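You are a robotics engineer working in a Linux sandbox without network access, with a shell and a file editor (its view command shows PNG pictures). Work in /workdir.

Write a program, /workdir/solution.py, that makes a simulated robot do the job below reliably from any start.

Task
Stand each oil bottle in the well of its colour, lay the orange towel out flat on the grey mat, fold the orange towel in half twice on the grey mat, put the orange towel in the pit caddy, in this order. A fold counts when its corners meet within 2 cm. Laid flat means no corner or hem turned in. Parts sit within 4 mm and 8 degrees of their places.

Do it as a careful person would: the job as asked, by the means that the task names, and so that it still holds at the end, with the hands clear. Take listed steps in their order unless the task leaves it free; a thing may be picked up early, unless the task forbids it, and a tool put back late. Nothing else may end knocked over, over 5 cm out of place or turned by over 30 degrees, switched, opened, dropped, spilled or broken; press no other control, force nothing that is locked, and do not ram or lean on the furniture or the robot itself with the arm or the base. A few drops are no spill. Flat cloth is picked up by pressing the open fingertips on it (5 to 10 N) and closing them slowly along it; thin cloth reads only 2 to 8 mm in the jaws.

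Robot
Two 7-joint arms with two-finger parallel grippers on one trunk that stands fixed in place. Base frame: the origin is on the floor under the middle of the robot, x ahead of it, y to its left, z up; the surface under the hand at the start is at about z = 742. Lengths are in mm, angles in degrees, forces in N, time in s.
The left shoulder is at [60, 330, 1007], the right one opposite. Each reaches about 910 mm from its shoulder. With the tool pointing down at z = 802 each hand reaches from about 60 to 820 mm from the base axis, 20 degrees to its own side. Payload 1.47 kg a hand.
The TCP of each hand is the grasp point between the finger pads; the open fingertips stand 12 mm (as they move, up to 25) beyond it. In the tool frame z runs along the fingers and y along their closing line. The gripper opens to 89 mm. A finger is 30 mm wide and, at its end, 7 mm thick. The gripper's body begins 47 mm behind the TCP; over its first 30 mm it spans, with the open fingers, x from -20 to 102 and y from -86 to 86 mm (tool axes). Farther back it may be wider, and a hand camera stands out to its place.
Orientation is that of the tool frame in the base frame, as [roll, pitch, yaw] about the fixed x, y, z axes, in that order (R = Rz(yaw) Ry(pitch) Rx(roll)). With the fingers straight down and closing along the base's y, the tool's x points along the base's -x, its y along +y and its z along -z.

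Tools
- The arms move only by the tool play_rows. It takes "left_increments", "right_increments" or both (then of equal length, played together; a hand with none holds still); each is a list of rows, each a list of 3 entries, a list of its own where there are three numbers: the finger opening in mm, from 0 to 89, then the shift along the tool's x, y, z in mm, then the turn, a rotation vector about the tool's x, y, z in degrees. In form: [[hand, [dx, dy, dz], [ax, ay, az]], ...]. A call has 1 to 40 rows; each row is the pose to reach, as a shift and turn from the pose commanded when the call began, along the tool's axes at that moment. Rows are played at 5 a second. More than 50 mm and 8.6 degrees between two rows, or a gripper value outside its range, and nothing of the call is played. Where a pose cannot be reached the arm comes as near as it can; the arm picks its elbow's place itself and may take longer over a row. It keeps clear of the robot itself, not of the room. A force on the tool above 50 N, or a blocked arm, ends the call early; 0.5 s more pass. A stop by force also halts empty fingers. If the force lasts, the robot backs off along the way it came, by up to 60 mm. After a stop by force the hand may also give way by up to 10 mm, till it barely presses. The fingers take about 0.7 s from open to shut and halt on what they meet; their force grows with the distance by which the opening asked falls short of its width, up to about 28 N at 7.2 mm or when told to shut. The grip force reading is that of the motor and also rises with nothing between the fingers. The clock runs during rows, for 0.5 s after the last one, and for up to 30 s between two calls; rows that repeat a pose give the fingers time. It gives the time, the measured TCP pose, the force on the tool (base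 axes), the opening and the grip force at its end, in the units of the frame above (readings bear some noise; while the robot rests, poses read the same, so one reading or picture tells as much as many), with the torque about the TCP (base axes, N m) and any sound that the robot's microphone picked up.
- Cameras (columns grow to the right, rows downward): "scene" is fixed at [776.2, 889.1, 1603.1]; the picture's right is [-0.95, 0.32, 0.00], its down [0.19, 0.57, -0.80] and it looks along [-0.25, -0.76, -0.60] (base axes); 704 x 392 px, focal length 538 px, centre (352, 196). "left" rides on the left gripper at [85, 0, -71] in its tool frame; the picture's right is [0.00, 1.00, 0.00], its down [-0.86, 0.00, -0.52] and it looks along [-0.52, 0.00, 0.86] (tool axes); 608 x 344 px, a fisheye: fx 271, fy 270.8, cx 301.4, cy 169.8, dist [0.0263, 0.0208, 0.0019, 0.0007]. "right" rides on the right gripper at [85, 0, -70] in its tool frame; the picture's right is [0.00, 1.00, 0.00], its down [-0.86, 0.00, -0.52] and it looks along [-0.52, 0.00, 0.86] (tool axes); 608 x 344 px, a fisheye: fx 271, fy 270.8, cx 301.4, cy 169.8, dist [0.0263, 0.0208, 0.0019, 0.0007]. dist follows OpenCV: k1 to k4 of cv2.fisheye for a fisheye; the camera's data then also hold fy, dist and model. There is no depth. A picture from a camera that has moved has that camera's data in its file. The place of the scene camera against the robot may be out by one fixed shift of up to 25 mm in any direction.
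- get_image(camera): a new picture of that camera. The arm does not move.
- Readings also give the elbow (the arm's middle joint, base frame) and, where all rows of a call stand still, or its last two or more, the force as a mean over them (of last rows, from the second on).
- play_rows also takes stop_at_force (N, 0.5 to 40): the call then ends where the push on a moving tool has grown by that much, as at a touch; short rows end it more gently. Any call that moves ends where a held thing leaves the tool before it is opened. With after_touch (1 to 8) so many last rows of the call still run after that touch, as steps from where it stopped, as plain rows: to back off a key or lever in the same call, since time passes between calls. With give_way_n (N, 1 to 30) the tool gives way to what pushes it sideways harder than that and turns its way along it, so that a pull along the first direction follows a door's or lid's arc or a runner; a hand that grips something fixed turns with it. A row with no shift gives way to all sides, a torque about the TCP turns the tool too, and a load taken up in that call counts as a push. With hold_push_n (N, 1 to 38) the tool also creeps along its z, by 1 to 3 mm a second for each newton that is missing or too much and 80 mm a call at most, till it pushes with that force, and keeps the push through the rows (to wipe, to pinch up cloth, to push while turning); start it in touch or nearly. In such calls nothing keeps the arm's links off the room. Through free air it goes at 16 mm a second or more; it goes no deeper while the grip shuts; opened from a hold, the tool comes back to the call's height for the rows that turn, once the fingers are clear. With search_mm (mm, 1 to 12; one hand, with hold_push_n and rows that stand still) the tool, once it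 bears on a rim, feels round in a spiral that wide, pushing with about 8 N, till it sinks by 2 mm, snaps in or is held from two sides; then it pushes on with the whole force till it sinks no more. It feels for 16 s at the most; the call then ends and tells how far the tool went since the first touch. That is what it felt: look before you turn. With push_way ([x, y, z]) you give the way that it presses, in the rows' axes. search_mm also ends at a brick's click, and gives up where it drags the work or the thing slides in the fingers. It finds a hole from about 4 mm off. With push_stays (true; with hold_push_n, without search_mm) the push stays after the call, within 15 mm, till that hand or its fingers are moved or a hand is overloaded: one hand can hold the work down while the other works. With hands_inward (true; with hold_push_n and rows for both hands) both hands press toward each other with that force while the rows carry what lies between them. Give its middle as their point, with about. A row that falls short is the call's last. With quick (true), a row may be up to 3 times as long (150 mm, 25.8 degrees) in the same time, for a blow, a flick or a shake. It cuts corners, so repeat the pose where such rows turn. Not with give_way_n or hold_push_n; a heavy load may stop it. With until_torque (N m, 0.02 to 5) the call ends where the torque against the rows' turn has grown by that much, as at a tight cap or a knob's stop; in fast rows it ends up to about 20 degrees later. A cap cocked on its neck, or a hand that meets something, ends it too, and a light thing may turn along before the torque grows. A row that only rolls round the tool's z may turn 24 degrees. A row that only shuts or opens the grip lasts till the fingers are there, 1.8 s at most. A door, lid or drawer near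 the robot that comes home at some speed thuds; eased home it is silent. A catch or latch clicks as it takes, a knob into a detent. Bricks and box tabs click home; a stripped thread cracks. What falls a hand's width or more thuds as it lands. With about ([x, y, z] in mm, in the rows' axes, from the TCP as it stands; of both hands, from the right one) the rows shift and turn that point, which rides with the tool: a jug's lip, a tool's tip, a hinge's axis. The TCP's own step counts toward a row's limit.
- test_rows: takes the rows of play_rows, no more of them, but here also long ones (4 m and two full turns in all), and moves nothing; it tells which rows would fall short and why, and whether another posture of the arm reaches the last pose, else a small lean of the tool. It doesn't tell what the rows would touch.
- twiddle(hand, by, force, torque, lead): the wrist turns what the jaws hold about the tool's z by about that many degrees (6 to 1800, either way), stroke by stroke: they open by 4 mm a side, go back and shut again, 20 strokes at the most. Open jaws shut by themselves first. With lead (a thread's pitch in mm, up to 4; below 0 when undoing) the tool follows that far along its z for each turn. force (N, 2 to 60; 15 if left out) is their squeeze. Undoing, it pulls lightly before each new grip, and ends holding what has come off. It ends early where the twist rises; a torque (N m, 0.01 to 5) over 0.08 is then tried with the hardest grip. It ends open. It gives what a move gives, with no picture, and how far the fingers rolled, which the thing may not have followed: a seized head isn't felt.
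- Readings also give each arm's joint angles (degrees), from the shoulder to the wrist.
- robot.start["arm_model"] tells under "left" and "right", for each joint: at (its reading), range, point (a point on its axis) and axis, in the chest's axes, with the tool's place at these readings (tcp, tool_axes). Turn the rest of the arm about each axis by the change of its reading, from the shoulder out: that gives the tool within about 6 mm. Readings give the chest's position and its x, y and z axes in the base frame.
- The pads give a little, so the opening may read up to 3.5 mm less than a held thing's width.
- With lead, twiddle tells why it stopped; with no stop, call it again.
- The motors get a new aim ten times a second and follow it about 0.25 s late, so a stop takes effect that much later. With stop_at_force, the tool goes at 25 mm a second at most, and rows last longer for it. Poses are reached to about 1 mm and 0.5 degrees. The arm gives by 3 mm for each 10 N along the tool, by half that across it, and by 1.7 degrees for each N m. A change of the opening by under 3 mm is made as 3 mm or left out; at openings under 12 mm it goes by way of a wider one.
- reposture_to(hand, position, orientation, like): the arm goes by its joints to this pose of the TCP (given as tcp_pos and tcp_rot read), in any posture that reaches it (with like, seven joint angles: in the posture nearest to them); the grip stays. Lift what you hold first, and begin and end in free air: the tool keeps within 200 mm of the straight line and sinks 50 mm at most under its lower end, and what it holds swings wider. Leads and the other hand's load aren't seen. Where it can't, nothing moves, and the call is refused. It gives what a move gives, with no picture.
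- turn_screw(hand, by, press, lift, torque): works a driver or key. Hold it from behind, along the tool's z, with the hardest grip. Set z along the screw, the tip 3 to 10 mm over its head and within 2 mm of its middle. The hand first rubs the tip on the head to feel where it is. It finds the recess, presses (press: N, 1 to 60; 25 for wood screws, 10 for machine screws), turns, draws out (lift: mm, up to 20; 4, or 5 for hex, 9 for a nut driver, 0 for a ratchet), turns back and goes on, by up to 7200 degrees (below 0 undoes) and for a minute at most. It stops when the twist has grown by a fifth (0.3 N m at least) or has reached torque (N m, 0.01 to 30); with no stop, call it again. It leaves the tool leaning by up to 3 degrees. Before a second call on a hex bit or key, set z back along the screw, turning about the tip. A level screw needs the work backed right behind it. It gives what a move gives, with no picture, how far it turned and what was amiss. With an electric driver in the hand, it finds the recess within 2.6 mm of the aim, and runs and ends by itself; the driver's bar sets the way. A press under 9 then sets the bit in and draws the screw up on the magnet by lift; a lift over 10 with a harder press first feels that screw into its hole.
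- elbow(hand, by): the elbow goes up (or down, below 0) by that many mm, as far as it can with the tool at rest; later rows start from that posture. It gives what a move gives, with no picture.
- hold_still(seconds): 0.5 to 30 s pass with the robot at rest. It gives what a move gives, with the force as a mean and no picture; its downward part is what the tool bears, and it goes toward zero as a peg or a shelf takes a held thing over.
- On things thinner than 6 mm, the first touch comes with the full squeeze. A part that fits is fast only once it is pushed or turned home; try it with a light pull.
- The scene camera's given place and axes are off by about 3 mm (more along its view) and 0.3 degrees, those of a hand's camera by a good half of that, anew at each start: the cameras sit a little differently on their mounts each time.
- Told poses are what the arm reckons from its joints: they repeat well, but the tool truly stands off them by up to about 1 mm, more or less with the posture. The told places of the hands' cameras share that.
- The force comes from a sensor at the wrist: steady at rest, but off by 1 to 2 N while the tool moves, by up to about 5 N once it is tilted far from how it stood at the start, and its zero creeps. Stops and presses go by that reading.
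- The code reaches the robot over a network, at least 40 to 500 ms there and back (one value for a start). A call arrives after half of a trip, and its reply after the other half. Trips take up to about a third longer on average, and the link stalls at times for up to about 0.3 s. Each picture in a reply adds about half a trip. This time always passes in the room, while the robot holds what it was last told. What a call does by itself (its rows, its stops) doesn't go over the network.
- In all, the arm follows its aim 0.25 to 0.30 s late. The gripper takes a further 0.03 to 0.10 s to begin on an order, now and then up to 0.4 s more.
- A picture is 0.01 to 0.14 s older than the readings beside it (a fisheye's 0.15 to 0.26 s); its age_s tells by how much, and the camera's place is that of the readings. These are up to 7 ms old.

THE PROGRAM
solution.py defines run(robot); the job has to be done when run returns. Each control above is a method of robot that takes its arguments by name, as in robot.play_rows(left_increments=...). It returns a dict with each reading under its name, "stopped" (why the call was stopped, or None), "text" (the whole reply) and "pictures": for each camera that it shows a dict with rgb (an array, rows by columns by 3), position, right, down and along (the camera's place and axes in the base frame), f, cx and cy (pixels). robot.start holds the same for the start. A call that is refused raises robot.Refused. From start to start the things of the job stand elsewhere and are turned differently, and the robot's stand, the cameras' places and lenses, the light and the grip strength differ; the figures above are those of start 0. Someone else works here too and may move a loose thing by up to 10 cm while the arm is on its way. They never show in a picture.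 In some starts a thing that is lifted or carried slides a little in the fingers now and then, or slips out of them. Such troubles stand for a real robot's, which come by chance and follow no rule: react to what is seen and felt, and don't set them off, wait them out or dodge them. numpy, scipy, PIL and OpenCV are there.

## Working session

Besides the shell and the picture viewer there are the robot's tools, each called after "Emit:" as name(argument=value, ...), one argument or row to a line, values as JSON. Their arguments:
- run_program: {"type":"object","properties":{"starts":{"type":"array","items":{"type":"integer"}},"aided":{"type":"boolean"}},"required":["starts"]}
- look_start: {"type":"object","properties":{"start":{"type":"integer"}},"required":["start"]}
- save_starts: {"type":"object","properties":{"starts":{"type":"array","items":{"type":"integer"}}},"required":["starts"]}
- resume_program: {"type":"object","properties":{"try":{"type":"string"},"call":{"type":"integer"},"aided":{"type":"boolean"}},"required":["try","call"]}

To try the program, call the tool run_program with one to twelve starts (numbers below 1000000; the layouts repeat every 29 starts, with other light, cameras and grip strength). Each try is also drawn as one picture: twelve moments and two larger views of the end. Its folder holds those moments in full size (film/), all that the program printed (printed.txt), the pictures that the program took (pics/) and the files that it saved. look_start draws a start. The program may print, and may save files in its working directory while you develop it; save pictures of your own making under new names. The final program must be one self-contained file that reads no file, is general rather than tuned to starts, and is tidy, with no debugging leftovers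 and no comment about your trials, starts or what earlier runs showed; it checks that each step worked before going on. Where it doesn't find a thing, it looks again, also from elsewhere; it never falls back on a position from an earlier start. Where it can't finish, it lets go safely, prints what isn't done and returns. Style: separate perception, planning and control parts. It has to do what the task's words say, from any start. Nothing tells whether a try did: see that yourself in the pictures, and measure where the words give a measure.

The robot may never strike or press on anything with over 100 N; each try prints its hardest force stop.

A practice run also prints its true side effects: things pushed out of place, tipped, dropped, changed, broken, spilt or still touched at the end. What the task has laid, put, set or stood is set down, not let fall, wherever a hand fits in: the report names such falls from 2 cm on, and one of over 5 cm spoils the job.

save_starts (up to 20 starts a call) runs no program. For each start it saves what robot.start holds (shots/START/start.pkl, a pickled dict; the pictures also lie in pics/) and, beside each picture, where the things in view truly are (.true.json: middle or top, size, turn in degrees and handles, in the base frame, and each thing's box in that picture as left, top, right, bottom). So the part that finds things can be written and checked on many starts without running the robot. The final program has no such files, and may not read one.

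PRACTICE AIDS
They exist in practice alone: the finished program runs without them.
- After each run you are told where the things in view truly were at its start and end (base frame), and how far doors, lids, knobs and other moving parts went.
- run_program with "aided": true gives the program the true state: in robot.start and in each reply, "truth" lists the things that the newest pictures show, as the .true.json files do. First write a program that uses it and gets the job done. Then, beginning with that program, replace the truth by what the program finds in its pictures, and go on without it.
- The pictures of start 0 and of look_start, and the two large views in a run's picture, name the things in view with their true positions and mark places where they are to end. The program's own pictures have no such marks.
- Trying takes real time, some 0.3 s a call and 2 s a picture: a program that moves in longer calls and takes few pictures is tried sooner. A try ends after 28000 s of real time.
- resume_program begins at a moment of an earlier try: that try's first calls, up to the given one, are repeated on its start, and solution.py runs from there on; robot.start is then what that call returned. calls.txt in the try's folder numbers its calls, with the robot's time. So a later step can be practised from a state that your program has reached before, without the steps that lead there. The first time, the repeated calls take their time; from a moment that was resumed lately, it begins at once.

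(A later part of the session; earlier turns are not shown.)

Emit:
run_program(
  starts=[6,7,8,10,12,13,14,17,19,22],
  aided=true,
)

```text
start 6: the program ran to its end; ended at 364 s after 146 calls; force stops 0; side effects: none; picture: runs/033_start6/film.png
truly, at the start (base frame, mm): pit caddy middle [679.0, 182.0, 761.0], turned -75.0 degrees; green capped oil middle [643.0, 115.0, 793.0], turned -75.0 degrees; yellow capped oil middle [614.0, 223.0, 792.0], turned -75.0 degrees; red capped oil middle [684.0, 155.0, 793.0], turned -75.0 degrees; blue capped oil middle [628.0, 169.0, 793.0], turned -75.0 degrees; purple capped oil middle [670.0, 209.0, 792.0], turned -75.0 degrees; orange towel middle [347.0, 299.0, 761.0], its own corners [[356.0, 289.0, 743.0], [429.0, 367.0, 752.0], [374.0, 385.0, 769.0], [402.0, 175.0, 743.0]], 27% lying open; grey mat top [515.0, -105.0, 741.0], turned 90.0 degrees; pit caddy top [698.0, 187.0, 745.0], turned 105.0 degrees; red tape gun middle [674.0, 452.0, 769.0], turned 10.0 degrees
truly, at the end (base frame, mm): pit caddy middle [679.0, 182.0, 761.0], turned -75.0 degrees; green capped oil middle [643.0, 115.0, 793.0], turned -75.0 degrees; yellow capped oil middle [614.0, 223.0, 792.0], turned -75.0 degrees; red capped oil middle [684.0, 155.0, 793.0], turned -75.0 degrees; blue capped oil middle [628.0, 169.0, 793.0], turned -75.0 degrees; purple capped oil middle [670.0, 209.0, 792.0], turned -75.0 degrees; orange towel middle [494.0, -102.0, 745.0], its own corners [[681.0, -231.0, 746.0], [678.0, 26.0, 744.0], [306.0, 15.0, 745.0], [311.0, -230.0, 745.0]], 100% lying open; grey mat top [515.0, -105.0, 741.0], turned 90.0 degrees; pit caddy top [698.0, 187.0, 745.0], turned 105.0 degrees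; brown spares carton right bottom flap middle [549.0, 615.0, 744.0], turned to -0.0 degrees (shut 90.0, open 0.0); brown spares carton back bottom flap middle [545.0, 645.0, 751.0], turned to 0.0 degrees (shut 90.0, open 0.0)
truly, parts that move: brown spares carton right bottom flap turns from 90 (shut) to 0 (open) degrees: -0 at the start, -0 to -0 on the way, -0 at the end; brown spares carton back bottom flap turns from 90 (shut) to 0 (open) degrees: 0 at the start, 0 to 0 on the way, 0 at the end; brown spares carton right wall turns from 90 (shut) to 0 (open) degrees: 2 at the start, 2 to 2 on the way, 2 at the end
[4] 0.25 x3(8,8) 243; [5] 0.43 20(7,5) 434; [6] 0.46 10(4,4) 216; [7] 0.84 23(7,7)H 194; [8] 1.00 23(5,4) 201; [9] 0.81 10(8,5) 226; [10] 0.79 23(7,4)H 193; [11] 1.00 FLAT

start 7: the program ran to its end; ended at 418 s after 172 calls; force stops 0; side effects: none; picture: runs/033_start7/film.png
truly, at the start (base frame, mm): pit caddy middle [524.0, 37.0, 761.0], turned -166.0 degrees; green capped oil middle [457.0, 74.0, 792.0], turned -166.0 degrees; yellow capped oil middle [566.0, 101.0, 792.0], turned -166.0 degrees; red capped oil middle [496.0, 32.0, 793.0], turned -166.0 degrees; blue capped oil middle [512.0, 87.0, 792.0], turned -166.0 degrees; purple capped oil middle [551.0, 46.0, 793.0], turned -166.0 degrees; orange towel middle [243.0, 109.0, 760.0], its own corners [[240.0, 72.0, 743.0], [345.0, 126.0, 749.0], [304.0, 156.0, 759.0], [268.0, 2.0, 743.0]], 28% lying open; grey mat top [465.0, -255.0, 741.0], turned 90.0 degrees; pit caddy top [529.0, 17.0, 745.0], turned 14.0 degrees; red tape gun middle [624.0, 302.0, 769.0], turned 10.0 degrees; brown spares carton right bottom flap middle [499.0, 465.0, 744.0],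 turned to -0.0 degrees (shut 90.0, open 0.0); brown spares carton back bottom flap middle [495.0, 495.0, 751.0], turned to 0.0 degrees (shut 90.0, open 0.0)
truly, at the end (base frame, mm): pit caddy middle [524.0, 37.0, 761.0], turned -166.0 degrees; green capped oil middle [457.0, 74.0, 792.0], turned -166.0 degrees; yellow capped oil middle [566.0, 101.0, 792.0], turned -166.0 degrees; red capped oil middle [496.0, 32.0, 793.0], turned -166.0 degrees; blue capped oil middle [512.0, 87.0, 792.0], turned -166.0 degrees; purple capped oil middle [551.0, 46.0, 793.0], turned -166.0 degrees; orange towel middle [464.0, -302.0, 757.0], its own corners [[598.0, -141.0, 744.0], [392.0, -271.0, 747.0], [289.0, -394.0, 744.0], [489.0, -458.0, 770.0]], 40% lying open; grey mat top [465.0, -255.0, 741.0], turned 90.0 degrees; pit caddy top [529.0, 17.0, 745.0], turned 14.0 degrees; brown spares carton back bottom flap middle [495.0, 495.0, 751.0], turned to 0.0 degrees (shut 90.0, open 0.0); brown spares carton right bottom flap middle [499.0, 465.0, 744.0], turned to -0.0 degrees (shut 90.0, open 0.0); brown spares carton back wall middle [582.0, 495.0, 751.0], turned to 178.0 degrees (shut 90.0, open 0.0); brown spares carton right wall middle [582.0, 465.0, 744.0], turned to 2.0 degrees (shut 90.0, open 0.0); brown spares carton front bottom flap middle [495.0, 635.0, 742.0], turned to 0.0 degrees (shut 90.0, open 0.0); brown spares carton left bottom flap middle [499.0, 665.0, 748.0], turned to 0.0 degrees (shut 90.0, open 0.0)
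truly, parts that move: brown spares carton right bottom flap turns from 90 (shut) to 0 (open) degrees: -0 at the start, -0 to -0 on the way, -0 at the end; brown spares carton back bottom flap turns from 90 (shut) to 0 (open) degrees: 0 at the start, 0 to 0 on the way, 0 at the end; brown spares carton back wall turns from 90 (shut) to 0 (open) degrees: 178 at the start, 178 to 178 on the way, 178 at the end; brown spares carton right wall turns from 90 (shut) to 0 (open) degrees: 2 at the start, 2 to 2 on the way, 2 at the end; brown spares carton front bottom flap turns from 90 (shut) to 0 (open) degrees: 0 at the start, 0 to 0 on the way, 0 at the end; brown spares carton left bottom flap turns from 90 (shut) to 0 (open) degrees: 0 at the start, 0 to 0 on the way, 0 at the end
[4] 0.27 3 missed; [5] 0.29 3(89,4) None; [7] 0.50 x3(8,4) 404; [8] 0.46 23(6,5) 210; [9] 0.54 13(4,8) 308; [10] 0.39 13(4,5) 420; [11] 0.49 03(7,5) 324; [12] 0.71 02(5,5) 415; [13] 0.48 03(5,4) 323; 0.37 False

start 8: the program ran to its end; ended at 486 s after 183 calls; force stops 0; side effects: none; picture: runs/033_start8/film.png
truly, at the start (base frame, mm): pit caddy middle [716.0, 80.0, 761.0], turned -100.0 degrees; green capped oil middle [655.0, 34.0, 793.0], turned -100.0 degrees; yellow capped oil middle [674.0, 144.0, 792.0], turned -100.0 degrees; red capped oil middle [709.0, 53.0, 793.0], turned -100.0 degrees; blue capped oil middle [664.0, 89.0, 792.0], turned -100.0 degrees; purple capped oil middle [719.0, 108.0, 792.0], turned -100.0 degrees; orange towel middle [318.0, 158.0, 761.0], its own corners [[328.0, 154.0, 743.0], [415.0, 205.0, 757.0], [381.0, 230.0, 794.0], [320.0, 6.0, 751.0]], 27% lying open; grey mat top [515.0, -255.0, 741.0], turned 90.0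 degrees; pit caddy top [735.0, 76.0, 745.0], turned 80.0 degrees; red tape gun middle [674.0, 302.0, 769.0], turned 10.0 degrees; brown spares carton right bottom flap middle [549.0, 465.0, 744.0], turned to -0.0 degrees (shut 90.0, open 0.0); brown spares carton back bottom flap middle [545.0, 495.0, 751.0], turned to 0.0 degrees (shut 90.0, open 0.0)
truly, at the end (base frame, mm): pit caddy middle [716.0, 80.0, 761.0], turned -100.0 degrees; green capped oil middle [655.0, 34.0, 793.0], turned -100.0 degrees; yellow capped oil middle [674.0, 144.0, 792.0], turned -100.0 degrees; red capped oil middle [709.0, 53.0, 793.0], turned -100.0 degrees; blue capped oil middle [664.0, 89.0, 792.0], turned -100.0 degrees; purple capped oil middle [719.0, 108.0, 792.0], turned -100.0 degrees; orange towel middle [487.0, -177.0, 745.0], its own corners [[666.0, -39.0, 744.0], [677.0, -298.0, 744.0], [301.0, -302.0, 744.0], [299.0, -63.0, 744.0]], 98% lying open; grey mat top [515.0, -255.0, 741.0], turned 90.0 degrees; pit caddy top [735.0, 76.0, 745.0], turned 80.0 degrees; brown spares carton back bottom flap middle [545.0, 495.0, 751.0], turned to 0.0 degrees (shut 90.0, open 0.0); brown spares carton right bottom flap middle [549.0, 465.0, 744.0], turned to -0.0 degrees (shut 90.0, open 0.0); brown spares carton front bottom flap middle [545.0, 635.0, 742.0], turned to 0.0 degrees (shut 90.0, open 0.0); brown spares carton back wall middle [632.0, 495.0, 751.0], turned to 178.0 degrees (shut 90.0, open 0.0); brown spares carton right wall middle [632.0, 465.0, 744.0], turned to 2.0 degrees (shut 90.0, open 0.0); brown spares carton left bottom flap middle [549.0, 665.0, 748.0], turned to 0.0 degrees (shut 90.0, open 0.0)
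truly, parts that move: brown spares carton right bottom flap turns from 90 (shut) to 0 (open) degrees: -0 at the start, -0 to -0 on the way, -0 at the end; brown spares carton back bottom flap turns from 90 (shut) to 0 (open) degrees: 0 at the start, 0 to 0 on the way, 0 at the end; brown spares carton front bottom flap turns from 90 (shut) to 0 (open) degrees: 0 at the start, 0 to 0 on the way, 0 at the end; brown spares carton back wall turns from 90 (shut) to 0 (open) degrees: 178 at the start, 178 to 178 on the way, 178 at the end; brown spares carton right wall turns from 90 (shut) to 0 (open) degrees: 2 at the start, 2 to 2 on the way, 2 at the end; brown spares carton left bottom flap turns from 90 (shut) to 0 (open) degrees: 0 at the start, 0 to 0 on the way, 0 at the end; brown spares carton right top flap turns from 90 (shut) to 0 (open) degrees: -0 at the start, -0 to -0 on the way, -0 at the end; brown spares carton back top flap turns from 90 (shut) to 0 (open) degrees: 0 at the start, 0 to 0 on the way, 0 at the end
[4] 0.26 23(8,9) 221; [5] 0.30 x3(8,8) 279; [6] 0.66 03(5,8) 307; [7] 0.79 02(8,5) 415; [8] 0.48 32(9,7) 180; [9] 0.41 02(8,8) 386; [10] 0.43 12(4,9) 311; [11] 0.91 01(5,4) 229; [12] 0.92 32(4,6)H 196; 0.98 True

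start 10: the program ran to its end; ended at 492 s after 185 calls; force stops 0; side effects: none; picture: runs/033_start10/film.png
truly, at the start (base frame, mm): pit caddy middle [575.0, 100.0, 761.0], turned 179.0 degrees; green capped oil middle [520.0, 154.0, 792.0], turned 179.0 degrees; yellow capped oil middle [632.0, 151.0, 792.0], turned 179.0 degrees; red capped oil middle [547.0, 103.0, 792.0], turned 179.0 degrees; blue capped oil middle [576.0, 152.0, 792.0], turned 179.0 degrees; purple capped oil middle [603.0, 102.0, 792.0], turned 179.0 degrees; orange towel middle [346.0, 224.0, 760.0], its own corners [[354.0, 209.0, 743.0], [449.0, 251.0, 744.0], [270.0, 304.0, 748.0], [353.0, 107.0, 782.0]], 27% lying open; grey mat top [515.0, -205.0, 741.0], turned 90.0 degrees; pit caddy top [574.0, 80.0, 745.0], turned -1.0 degrees; red tape gun middle [674.0, 352.0, 769.0], turned 10.0 degrees
truly, at the end (base frame, mm): pit caddy middle [575.0, 100.0, 761.0], turned 179.0 degrees; green capped oil middle [520.0, 154.0, 792.0], turned 179.0 degrees; yellow capped oil middle [632.0, 151.0, 792.0], turned 179.0 degrees; red capped oil middle [547.0, 103.0, 792.0], turned 179.0 degrees; blue capped oil middle [576.0, 152.0, 792.0], turned 179.0 degrees; purple capped oil middle [603.0, 102.0, 792.0], turned 179.0 degrees; orange towel middle [541.0, -255.0, 755.0], its own corners [[511.0, -406.0, 775.0], [439.0, -357.0, 744.0], [661.0, -84.0, 764.0], [463.0, -116.0, 744.0]], 42% lying open; grey mat top [515.0, -205.0, 741.0], turned 90.0 degrees; pit caddy top [574.0, 80.0, 745.0], turned -1.0 degrees; brown spares carton back bottom flap middle [545.0, 545.0, 751.0], turned to 0.0 degrees (shut 90.0, open 0.0); brown spares carton right bottom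 flap middle [549.0, 515.0, 744.0], turned to -0.0 degrees (shut 90.0, open 0.0); brown spares carton right wall middle [632.0, 515.0, 744.0], turned to 2.0 degrees (shut 90.0, open 0.0); brown spares carton back wall middle [632.0, 545.0, 751.0], turned to 178.0 degrees (shut 90.0, open 0.0)
truly, parts that move: brown spares carton back bottom flap turns from 90 (shut) to 0 (open) degrees: 0 at the start, 0 to 0 on the way, 0 at the end; brown spares carton right bottom flap turns from 90 (shut) to 0 (open) degrees: -0 at the start, -0 to -0 on the way, -0 at the end; brown spares carton right wall turns from 90 (shut) to 0 (open) degrees: 2 at the start, 2 to 2 on the way, 2 at the end; brown spares carton back wall turns from 90 (shut) to 0 (open) degrees: 178 at the start, 178 to 178 on the way, 178 at the end
[4] 0.26 23(10,8) 193; [5] 0.37 13(7,5) 374; [6] 0.49 23(6,9) 198; [7] 0.38 21(6,5) 231; [8] 0.50 20(5,5) 399; [10] 0.40 10(8,4) 166; [11] 0.45 20(5,3) 400; [12] 0.38 3x(4,8) 287; [13] 0.72 20(8,8) 387; 0.41 False

start 12: the program ran to its end; ended at 120 s after 50 calls; force stops 0; side effects: none; picture: runs/033_start12/film.png
truly, at the start (base frame, mm): pit caddy middle [643.0, -43.0, 761.0], turned -139.0 degrees; green capped oil middle [567.0, -40.0, 793.0], turned -139.0 degrees; yellow capped oil middle [651.0, 34.0, 792.0], turned -139.0 degrees; red capped oil middle [621.0, -59.0, 793.0], turned -139.0 degrees; blue capped oil middle [609.0, -3.0, 792.0], turned -139.0 degrees; purple capped oil middle [663.0, -22.0, 793.0], turned -139.0 degrees; orange towel middle [338.0, 22.0, 760.0], its own corners [[349.0, 4.0, 743.0], [429.0, 90.0, 749.0], [346.0, 116.0, 756.0], [374.0, -113.0, 744.0]], 28% lying open; grey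 mat top [515.0, -305.0, 741.0], turned 90.0 degrees; pit caddy top [656.0, -58.0, 745.0], turned 41.0 degrees
truly, at the end (base frame, mm): pit caddy middle [643.0, -43.0, 761.0], turned -139.0 degrees; green capped oil middle [567.0, -40.0, 793.0], turned -139.0 degrees; yellow capped oil middle [651.0, 34.0, 792.0], turned -139.0 degrees; red capped oil middle [621.0, -59.0, 793.0], turned -139.0 degrees; blue capped oil middle [609.0, -3.0, 792.0], turned -139.0 degrees; purple capped oil middle [663.0, -22.0, 793.0], turned -139.0 degrees; orange towel middle [492.0, -364.0, 745.0], its own corners [[306.0, -490.0, 744.0], [302.0, -246.0, 744.0], [677.0, -231.0, 744.0], [682.0, -490.0, 746.0]], 100% lying open; grey mat top [515.0, -305.0, 741.0], turned 90.0 degrees; pit caddy top [656.0, -58.0, 745.0], turned 41.0 degrees; brown spares carton back bottom flap middle [545.0, 445.0, 751.0], turned to 0.0 degrees (shut 90.0, open 0.0); brown spares carton right bottom flap middle [549.0, 415.0, 744.0], turned to -0.0 degrees (shut 90.0, open 0.0); brown spares carton front bottom flap middle [545.0, 585.0, 742.0], turned to 0.0 degrees (shut 90.0, open 0.0); brown spares carton left bottom flap middle [549.0, 615.0, 748.0], turned to 0.0 degrees (shut 90.0, open 0.0); brown spares carton back wall middle [632.0, 445.0, 751.0], turned to 178.0 degrees (shut 90.0, open 0.0); brown spares carton right wall middle [632.0, 415.0, 744.0], turned to 2.0 degrees (shut 90.0, open 0.0)
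truly, parts that move: brown spares carton back bottom flap turns from 90 (shut) to 0 (open) degrees: 0 at the start, 0 to 0 on the way, 0 at the end; brown spares carton right bottom flap turns from 90 (shut) to 0 (open) degrees: -0 at the start, -0 to -0 on the way, -0 at the end; brown spares carton front bottom flap turns from 90 (shut) to 0 (open) degrees: 0 at the start, 0 to 0 on the way, 0 at the end; brown spares carton left bottom flap turns from 90 (shut) to 0 (open) degrees: 0 at the start, 0 to 0 on the way, 0 at the end; brown spares carton back wall turns from 90 (shut) to 0 (open) degrees: 178 at the start, 178 to 178 on the way, 178 at the end; brown spares carton right wall turns from 90 (shut) to 0 (open) degrees: 2 at the start, 2 to 2 on the way, 2 at the end
[4] 0.27 x3(8,4) 238; [5] 0.65 10(6,7)H 201; [6] 1.01 FLAT

start 13: the program ran to its end; ended at 446 s after 179 calls; force stops 0; side effects: none; picture: runs/033_start13/film.png
truly, at the start (base frame, mm): pit caddy middle [679.0, 99.0, 761.0], turned -176.0 degrees; green capped oil middle [620.0, 148.0, 792.0], turned -176.0 degrees; yellow capped oil middle [731.0, 155.0, 792.0], turned -176.0 degrees; red capped oil middle [651.0, 100.0, 793.0], turned -176.0 degrees; blue capped oil middle [676.0, 151.0, 792.0], turned -176.0 degrees; purple capped oil middle [707.0, 104.0, 792.0], turned -176.0 degrees; orange towel middle [420.0, 191.0, 763.0], its own corners [[433.0, 185.0, 743.0], [510.0, 250.0, 752.0], [355.0, 242.0, 788.0], [482.0, 80.0, 743.0]], 27% lying open; grey mat top [615.0, -205.0, 741.0], turned 90.0 degrees; pit caddy top [681.0, 79.0, 745.0], turned 4.0 degrees; brown spares carton right bottom flap middle [649.0, 515.0, 744.0], turned to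 -0.0 degrees (shut 90.0, open 0.0); brown spares carton back bottom flap middle [645.0, 545.0, 751.0], turned to 0.0 degrees (shut 90.0, open 0.0); red tape gun middle [774.0, 352.0, 769.0], turned 10.0 degrees; brown spares carton right wall middle [732.0, 515.0, 744.0], turned to 2.0 degrees (shut 90.0, open 0.0); brown spares carton back wall middle [732.0, 545.0, 751.0], turned to 178.0 degrees (shut 90.0, open 0.0)
truly, at the end (base frame, mm): pit caddy middle [679.0, 99.0, 761.0], turned -176.0 degrees; green capped oil middle [620.0, 148.0, 792.0], turned -176.0 degrees; yellow capped oil middle [731.0, 155.0, 792.0], turned -176.0 degrees; red capped oil middle [651.0, 100.0, 793.0], turned -176.0 degrees; blue capped oil middle [676.0, 151.0, 792.0], turned -176.0 degrees; purple capped oil middle [707.0, 104.0, 792.0], turned -176.0 degrees; orange towel middle [533.0, -213.0, 747.0], its own corners [[567.0, -402.0, 745.0], [461.0, -309.0, 745.0], [482.0, 0.0, 744.0], [714.0, -89.0, 748.0]], 88% lying open; grey mat top [615.0, -205.0, 741.0], turned 90.0 degrees; pit caddy top [681.0, 79.0, 745.0], turned 4.0 degrees
truly, parts that move: brown spares carton right bottom flap turns from 90 (shut) to 0 (open) degrees: -0 at the start, -0 to -0 on the way, -0 at the end; brown spares carton back bottom flap turns from 90 (shut) to 0 (open) degrees: 0 at the start, 0 to 0 on the way, 0 at the end; brown spares carton right wall turns from 90 (shut) to 0 (open) degrees: 2 at the start, 2 to 2 on the way, 2 at the end; brown spares carton back wall turns from 90 (shut) to 0 (open) degrees: 178 at the start, 178 to 178 on the way, 178 at the end
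[4] 0.26 23(12,4) 209; [5] 0.36 03(6,4) 192; [6] 0.27 x3(8,5) 197; [7] 0.43 0x(4,7) 387; [8] 0.36 12(8,6) 290; [9] 0.73 3(87,6) None; [10] 0.47 13(4,3) 434; [11] 0.41 01(6,3) 190; [12] 0.65 30(4,6) 333; 0.87 False

start 14: the program ran to its end; ended at 512 s after 187 calls; force stops 0; side effects: none; picture: runs/033_start14/film.png
truly, at the start (base frame, mm): pit caddy middle [647.0, 188.0, 761.0], turned 9.0 degrees; green capped oil middle [710.0, 145.0, 793.0], turned 9.0 degrees; yellow capped oil middle [600.0, 128.0, 793.0], turned 9.0 degrees; red capped oil middle [675.0, 190.0, 793.0], turned 9.0 degrees; blue capped oil middle [655.0, 136.0, 793.0], turned 9.0 degrees; purple capped oil middle [619.0, 181.0, 793.0], turned 9.0 degrees; orange towel middle [390.0, 329.0, 763.0], its own corners [[399.0, 315.0, 743.0], [466.0, 399.0, 754.0], [402.0, 430.0, 783.0], [462.0, 247.0, 743.0]], 26% lying open; grey mat top [565.0, -105.0, 741.0], turned 90.0 degrees; pit caddy top [644.0, 207.0, 745.0], turned -171.0 degrees
truly, at the end (base frame, mm): pit caddy middle [647.0, 188.0, 761.0], turned 9.0 degrees; green capped oil middle [710.0, 145.0, 793.0], turned 9.0 degrees; yellow capped oil middle [600.0, 128.0, 793.0], turned 9.0 degrees; red capped oil middle [675.0, 190.0, 793.0], turned 9.0 degrees; blue capped oil middle [655.0, 136.0, 793.0], turned 9.0 degrees; purple capped oil middle [619.0, 181.0, 793.0], turned 9.0 degrees; orange towel middle [564.0, -152.0, 748.0], its own corners [[413.0, -305.0, 744.0], [379.0, -50.0, 744.0], [625.0, 2.0, 753.0], [653.0, -241.0, 750.0]], 79% lying open; grey mat top [565.0, -105.0, 741.0], turned 90.0 degrees; pit caddy top [644.0, 207.0, 745.0], turned -171.0 degrees
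truly, parts that move: brown spares carton right bottom flap turns from 90 (shut) to 0 (open) degrees: -0 at the start, -0 to -0 on the way, -0 at the end; brown spares carton back bottom flap turns from 90 (shut) to 0 (open) degrees: 0 at the start, 0 to 0 on the way, 0 at the end; brown spares carton right wall turns from 90 (shut) to 0 (open) degrees: 2 at the start, 2 to 2 on the way, 2 at the end; brown spares carton back wall turns from 90 (shut) to 0 (open) degrees: 178 at the start, 178 to 178 on the way, 178 at the end; brown spares carton front bottom flap turns from 90 (shut) to 0 (open) degrees: 0 at the start, 0 to 0 on the way, 0 at the end; brown spares carton right top flap turns from 90 (shut) to 0 (open) degrees: -0 at the start, -0 to -0 on the way, -0 at the end
[4] 0.25 23(4,4) 191; [5] 0.32 03(11,4) 248; [6] 0.25 13(6,3) 288; [8] 0.70 03(5,8) 333; [9] 0.77 03(12,4) 304; [10] 0.74 23(5,4) 219; [11] 0.84 10(7,7)H 195; [12] 1.01 10(8,6) 205; [13] 0.81 23(6,9) 227; 0.79 False

start 17: the program ran to its end; ended at 450 s after 173 calls; force stops 0; side effects: pressed on wallx- with the arm or base; picture: runs/033_start17/film.png
truly, at the start (base frame, mm): pit caddy middle [724.0, 194.0, 760.0], turned -91.0 degrees; green capped oil middle [672.0, 139.0, 791.0], turned -91.0 degrees; yellow capped oil middle [673.0, 251.0, 791.0], turned -91.0 degrees; red capped oil middle [722.0, 166.0, 791.0], turned -91.0 degrees; blue capped oil middle [672.0, 195.0, 791.0], turned -91.0 degrees; purple capped oil middle [723.0, 222.0, 791.0], turned -91.0 degrees; orange towel middle [380.0, 258.0, 760.0], its own corners [[400.0, 236.0, 743.0], [464.0, 327.0, 749.0], [303.0, 271.0, 774.0], [424.0, 118.0, 750.0]], 28% lying open; grey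 mat top [565.0, -155.0, 741.0], turned 90.0 degrees; pit caddy top [744.0, 194.0, 744.0], turned 89.0 degrees
truly, at the end (base frame, mm): pit caddy middle [724.0, 194.0, 760.0], turned -91.0 degrees; green capped oil middle [672.0, 139.0, 791.0], turned -91.0 degrees; yellow capped oil middle [673.0, 251.0, 791.0], turned -91.0 degrees; red capped oil middle [722.0, 166.0, 791.0], turned -91.0 degrees; blue capped oil middle [672.0, 195.0, 791.0], turned -91.0 degrees; purple capped oil middle [723.0, 222.0, 791.0], turned -91.0 degrees; orange towel middle [615.0, -127.0, 750.0], its own corners [[600.0, -199.0, 750.0], [692.0, 26.0, 755.0], [460.0, -32.0, 745.0], [514.0, -284.0, 744.0]], 61% lying open; grey mat top [565.0, -155.0, 741.0], turned 90.0 degrees; pit caddy top [744.0, 194.0, 744.0], turned 89.0 degrees; brown spares carton right bottom flap middle [599.0, 565.0, 744.0], turned to -0.0 degrees (shut 90.0, open 0.0); brown spares carton back bottom flap middle [595.0, 595.0, 751.0], turned to 0.0 degrees (shut 90.0, open 0.0)
truly, parts that move: brown spares carton right bottom flap turns from 90 (shut) to 0 (open) degrees: -0 at the start, -0 to -0 on the way, -0 at the end; brown spares carton back bottom flap turns from 90 (shut) to 0 (open) degrees: 0 at the start, 0 to 0 on the way, 0 at the end; brown spares carton right wall turns from 90 (shut) to 0 (open) degrees: 2 at the start, 2 to 2 on the way, 2 at the end; brown spares carton back wall turns from 90 (shut) to 0 (open) degrees: 178 at the start, 178 to 178 on the way, 178 at the end
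[4] 0.27 x3(10,8) 226; [5] 0.30 13(7,9) 409; [6] 0.57 23(8,6) 221; [7] 0.68 10(6,8) 228; [8] 0.75 23 missed; [9] 0.72 20(4,11) 367; [10] 0.44 10(7,4) 223; [11] 0.55 2x(5,7) 369; [12] 0.46 1x(8,8) 225; 0.61 False

start 19: the program ran to its end; ended at 469 s after 181 calls; force stops 1, the hardest at 50 N; side effects: none; picture: runs/033_start19/film.png
truly, at the start (base frame, mm): pit caddy middle [545.0, -20.0, 761.0], turned -175.0 degrees; green capped oil middle [485.0, 26.0, 792.0], turned -175.0 degrees; yellow capped oil middle [596.0, 37.0, 792.0], turned -175.0 degrees; red capped oil middle [517.0, -21.0, 793.0], turned -175.0 degrees; blue capped oil middle [540.0, 32.0, 792.0], turned -175.0 degrees; purple capped oil middle [573.0, -15.0, 793.0], turned -175.0 degrees; orange towel middle [307.0, 91.0, 760.0], its own corners [[322.0, 84.0, 743.0], [397.0, 156.0, 743.0], [344.0, 165.0, 775.0], [330.0, -63.0, 759.0]], 29% lying open; grey mat top [465.0, -305.0, 741.0], turned 90.0 degrees; pit caddy top [547.0, -40.0, 745.0], turned 5.0 degrees; red tape gun middle [624.0, 252.0, 769.0], turned 10.0 degrees; brown spares carton right bottom flap middle [499.0, 415.0, 744.0], turned to -0.0 degrees (shut 90.0, open 0.0); brown spares carton back bottom flap middle [495.0, 445.0, 751.0], turned to 0.0 degrees (shut 90.0, open 0.0); brown spares carton right wall middle [582.0, 415.0, 744.0], turned to 2.0 degrees (shut 90.0, open 0.0); brown spares carton back wall middle [582.0, 445.0, 751.0], turned to 178.0 degrees (shut 90.0, open 0.0)
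truly, at the end (base frame, mm): pit caddy middle [545.0, -20.0, 761.0], turned -175.0 degrees; green capped oil middle [485.0, 26.0, 792.0], turned -175.0 degrees; yellow capped oil middle [596.0, 37.0, 792.0], turned -175.0 degrees; red capped oil middle [517.0, -21.0, 793.0], turned -175.0 degrees; blue capped oil middle [540.0, 32.0, 792.0], turned -175.0 degrees; purple capped oil middle [573.0, -15.0, 793.0], turned -175.0 degrees; orange towel middle [441.0, -328.0, 745.0], its own corners [[626.0, -454.0, 754.0], [627.0, -196.0, 746.0], [254.0, -213.0, 745.0], [254.0, -450.0, 747.0]], 100% lying open; grey mat top [465.0, -305.0, 741.0], turned 90.0 degrees; pit caddy top [547.0, -40.0, 745.0], turned 5.0 degrees; brown spares carton back bottom flap middle [495.0, 445.0, 751.0], turned to 0.0 degrees (shut 90.0, open 0.0); brown spares carton right bottom flap middle [499.0, 415.0, 744.0], turned to -0.0 degrees (shut 90.0, open 0.0); brown spares carton front bottom flap middle [495.0, 585.0, 742.0], turned to 0.0 degrees (shut 90.0, open 0.0); brown spares carton left bottom flap middle [499.0, 615.0, 748.0], turned to 0.0 degrees (shut 90.0, open 0.0); brown spares carton back wall middle [582.0, 445.0, 751.0], turned to 178.0 degrees (shut 90.0, open 0.0); brown spares carton right wall middle [582.0, 415.0, 744.0], turned to 2.0 degrees (shut 90.0, open 0.0); brown spares carton left wall middle [582.0, 615.0, 748.0], turned to 2.0 degrees (shut 90.0, open 0.0)
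truly, parts that move: brown spares carton right bottom flap turns from 90 (shut) to 0 (open) degrees: -0 at the start, -0 to -0 on the way, -0 at the end; brown spares carton back bottom flap turns from 90 (shut) to 0 (open) degrees: 0 at the start, 0 to 0 on the way, 0 at the end; brown spares carton right wall turns from 90 (shut) to 0 (open) degrees: 2 at the start, 2 to 2 on the way, 2 at the end; brown spares carton back wall turns from 90 (shut) to 0 (open) degrees: 178 at the start, 178 to 178 on the way, 178 at the end; brown spares carton front bottom flap turns from 90 (shut) to 0 (open) degrees: 0 at the start, 0 to 0 on the way, 0 at the end; brown spares carton left bottom flap turns from 90 (shut) to 0 (open) degrees: 0 at the start, 0 to 0 on the way, 0 at the end; brown spares carton right top flap turns from 90 (shut) to 0 (open) degrees: -0 at the start, -0 to -0 on the way, -0 at the end; brown spares carton left wall turns from 90 (shut) to 0 (open) degrees: 2 at the start, 2 to 2 on the way, 2 at the end
[4] 0.28 x3(8,4) 288; [5] 0.59 03(5,9) 321; [6] 0.75 3(89,7) None; [7] 0.47 13(4,6) 434; [8] 0.44 01(5,9) 200; [9] 0.51 31(4,8) 417; [10] 0.47 23(4,4) 221; [11] 0.85 10(5,8) 221; [12] 0.65 23(6,7)H 201; 0.98 False

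start 22: the program ran to its end; ended at 430 s after 177 calls; force stops 0; side effects: none; picture: runs/033_start22/film.png
truly, at the start (base frame, mm): pit caddy middle [695.0, 163.0, 761.0], turned -98.0 degrees; green capped oil middle [636.0, 114.0, 793.0], turned -98.0 degrees; yellow capped oil middle [651.0, 225.0, 792.0], turned -98.0 degrees; red capped oil middle [690.0, 135.0, 793.0], turned -98.0 degrees; blue capped oil middle [644.0, 170.0, 792.0], turned -98.0 degrees; purple capped oil middle [697.0, 191.0, 792.0], turned -98.0 degrees; orange towel middle [337.0, 214.0, 760.0], its own corners [[363.0, 166.0, 743.0], [410.0, 290.0, 751.0], [264.0, 244.0, 756.0], [424.0, 136.0, 743.0]], 25% lying open; grey mat top [565.0, -155.0, 741.0], turned 90.0 degrees; pit caddy top [715.0, 160.0, 745.0], turned 82.0 degrees
truly, at the end (base frame, mm): pit caddy middle [695.0, 163.0, 761.0], turned -98.0 degrees; green capped oil middle [636.0, 114.0, 793.0], turned -98.0 degrees; yellow capped oil middle [651.0, 225.0, 792.0], turned -98.0 degrees; red capped oil middle [690.0, 135.0, 793.0], turned -98.0 degrees; blue capped oil middle [644.0, 170.0, 792.0], turned -98.0 degrees; purple capped oil middle [697.0, 191.0, 792.0], turned -98.0 degrees; orange towel middle [548.0, -158.0, 749.0], its own corners [[412.0, -199.0, 754.0], [561.0, -372.0, 757.0], [451.0, -25.0, 744.0], [702.0, -6.0, 744.0]], 56% lying open; grey mat top [565.0, -155.0, 741.0], turned 90.0 degrees; pit caddy top [715.0, 160.0, 745.0], turned 82.0 degrees; brown spares carton right bottom flap middle [600.0, 565.0, 744.0], turned to -0.0 degrees (shut 90.0, open 0.0); brown spares carton back bottom flap middle [596.0, 595.0, 751.0], turned to 0.0 degrees (shut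 90.0, open 0.0)
truly, parts that move: brown spares carton right bottom flap turns from 90 (shut) to 0 (open) degrees: -0 at the start, -0 to -0 on the way, -0 at the end; brown spares carton back bottom flap turns from 90 (shut) to 0 (open) degrees: 0 at the start, 0 to 0 on the way, 0 at the end; brown spares carton right wall turns from 90 (shut) to 0 (open) degrees: 2 at the start, 2 to 2 on the way, 2 at the end; brown spares carton back wall turns from 90 (shut) to 0 (open) degrees: 178 at the start, 178 to 178 on the way, 178 at the end
[4] 0.23 23 missed; [5] 0.28 13(6,8) 217; [6] 0.46 1x(5,8) 208; [7] 0.46 0x(8,8)H 205; [8] 0.78 1x(4,8) 357; [9] 0.50 2x(5,6) 257; [10] 0.41 21(4,6) 306; [12] 0.77 30(4,5) 328; [13] 0.93 31(4,5) 435; 0.55 False
```

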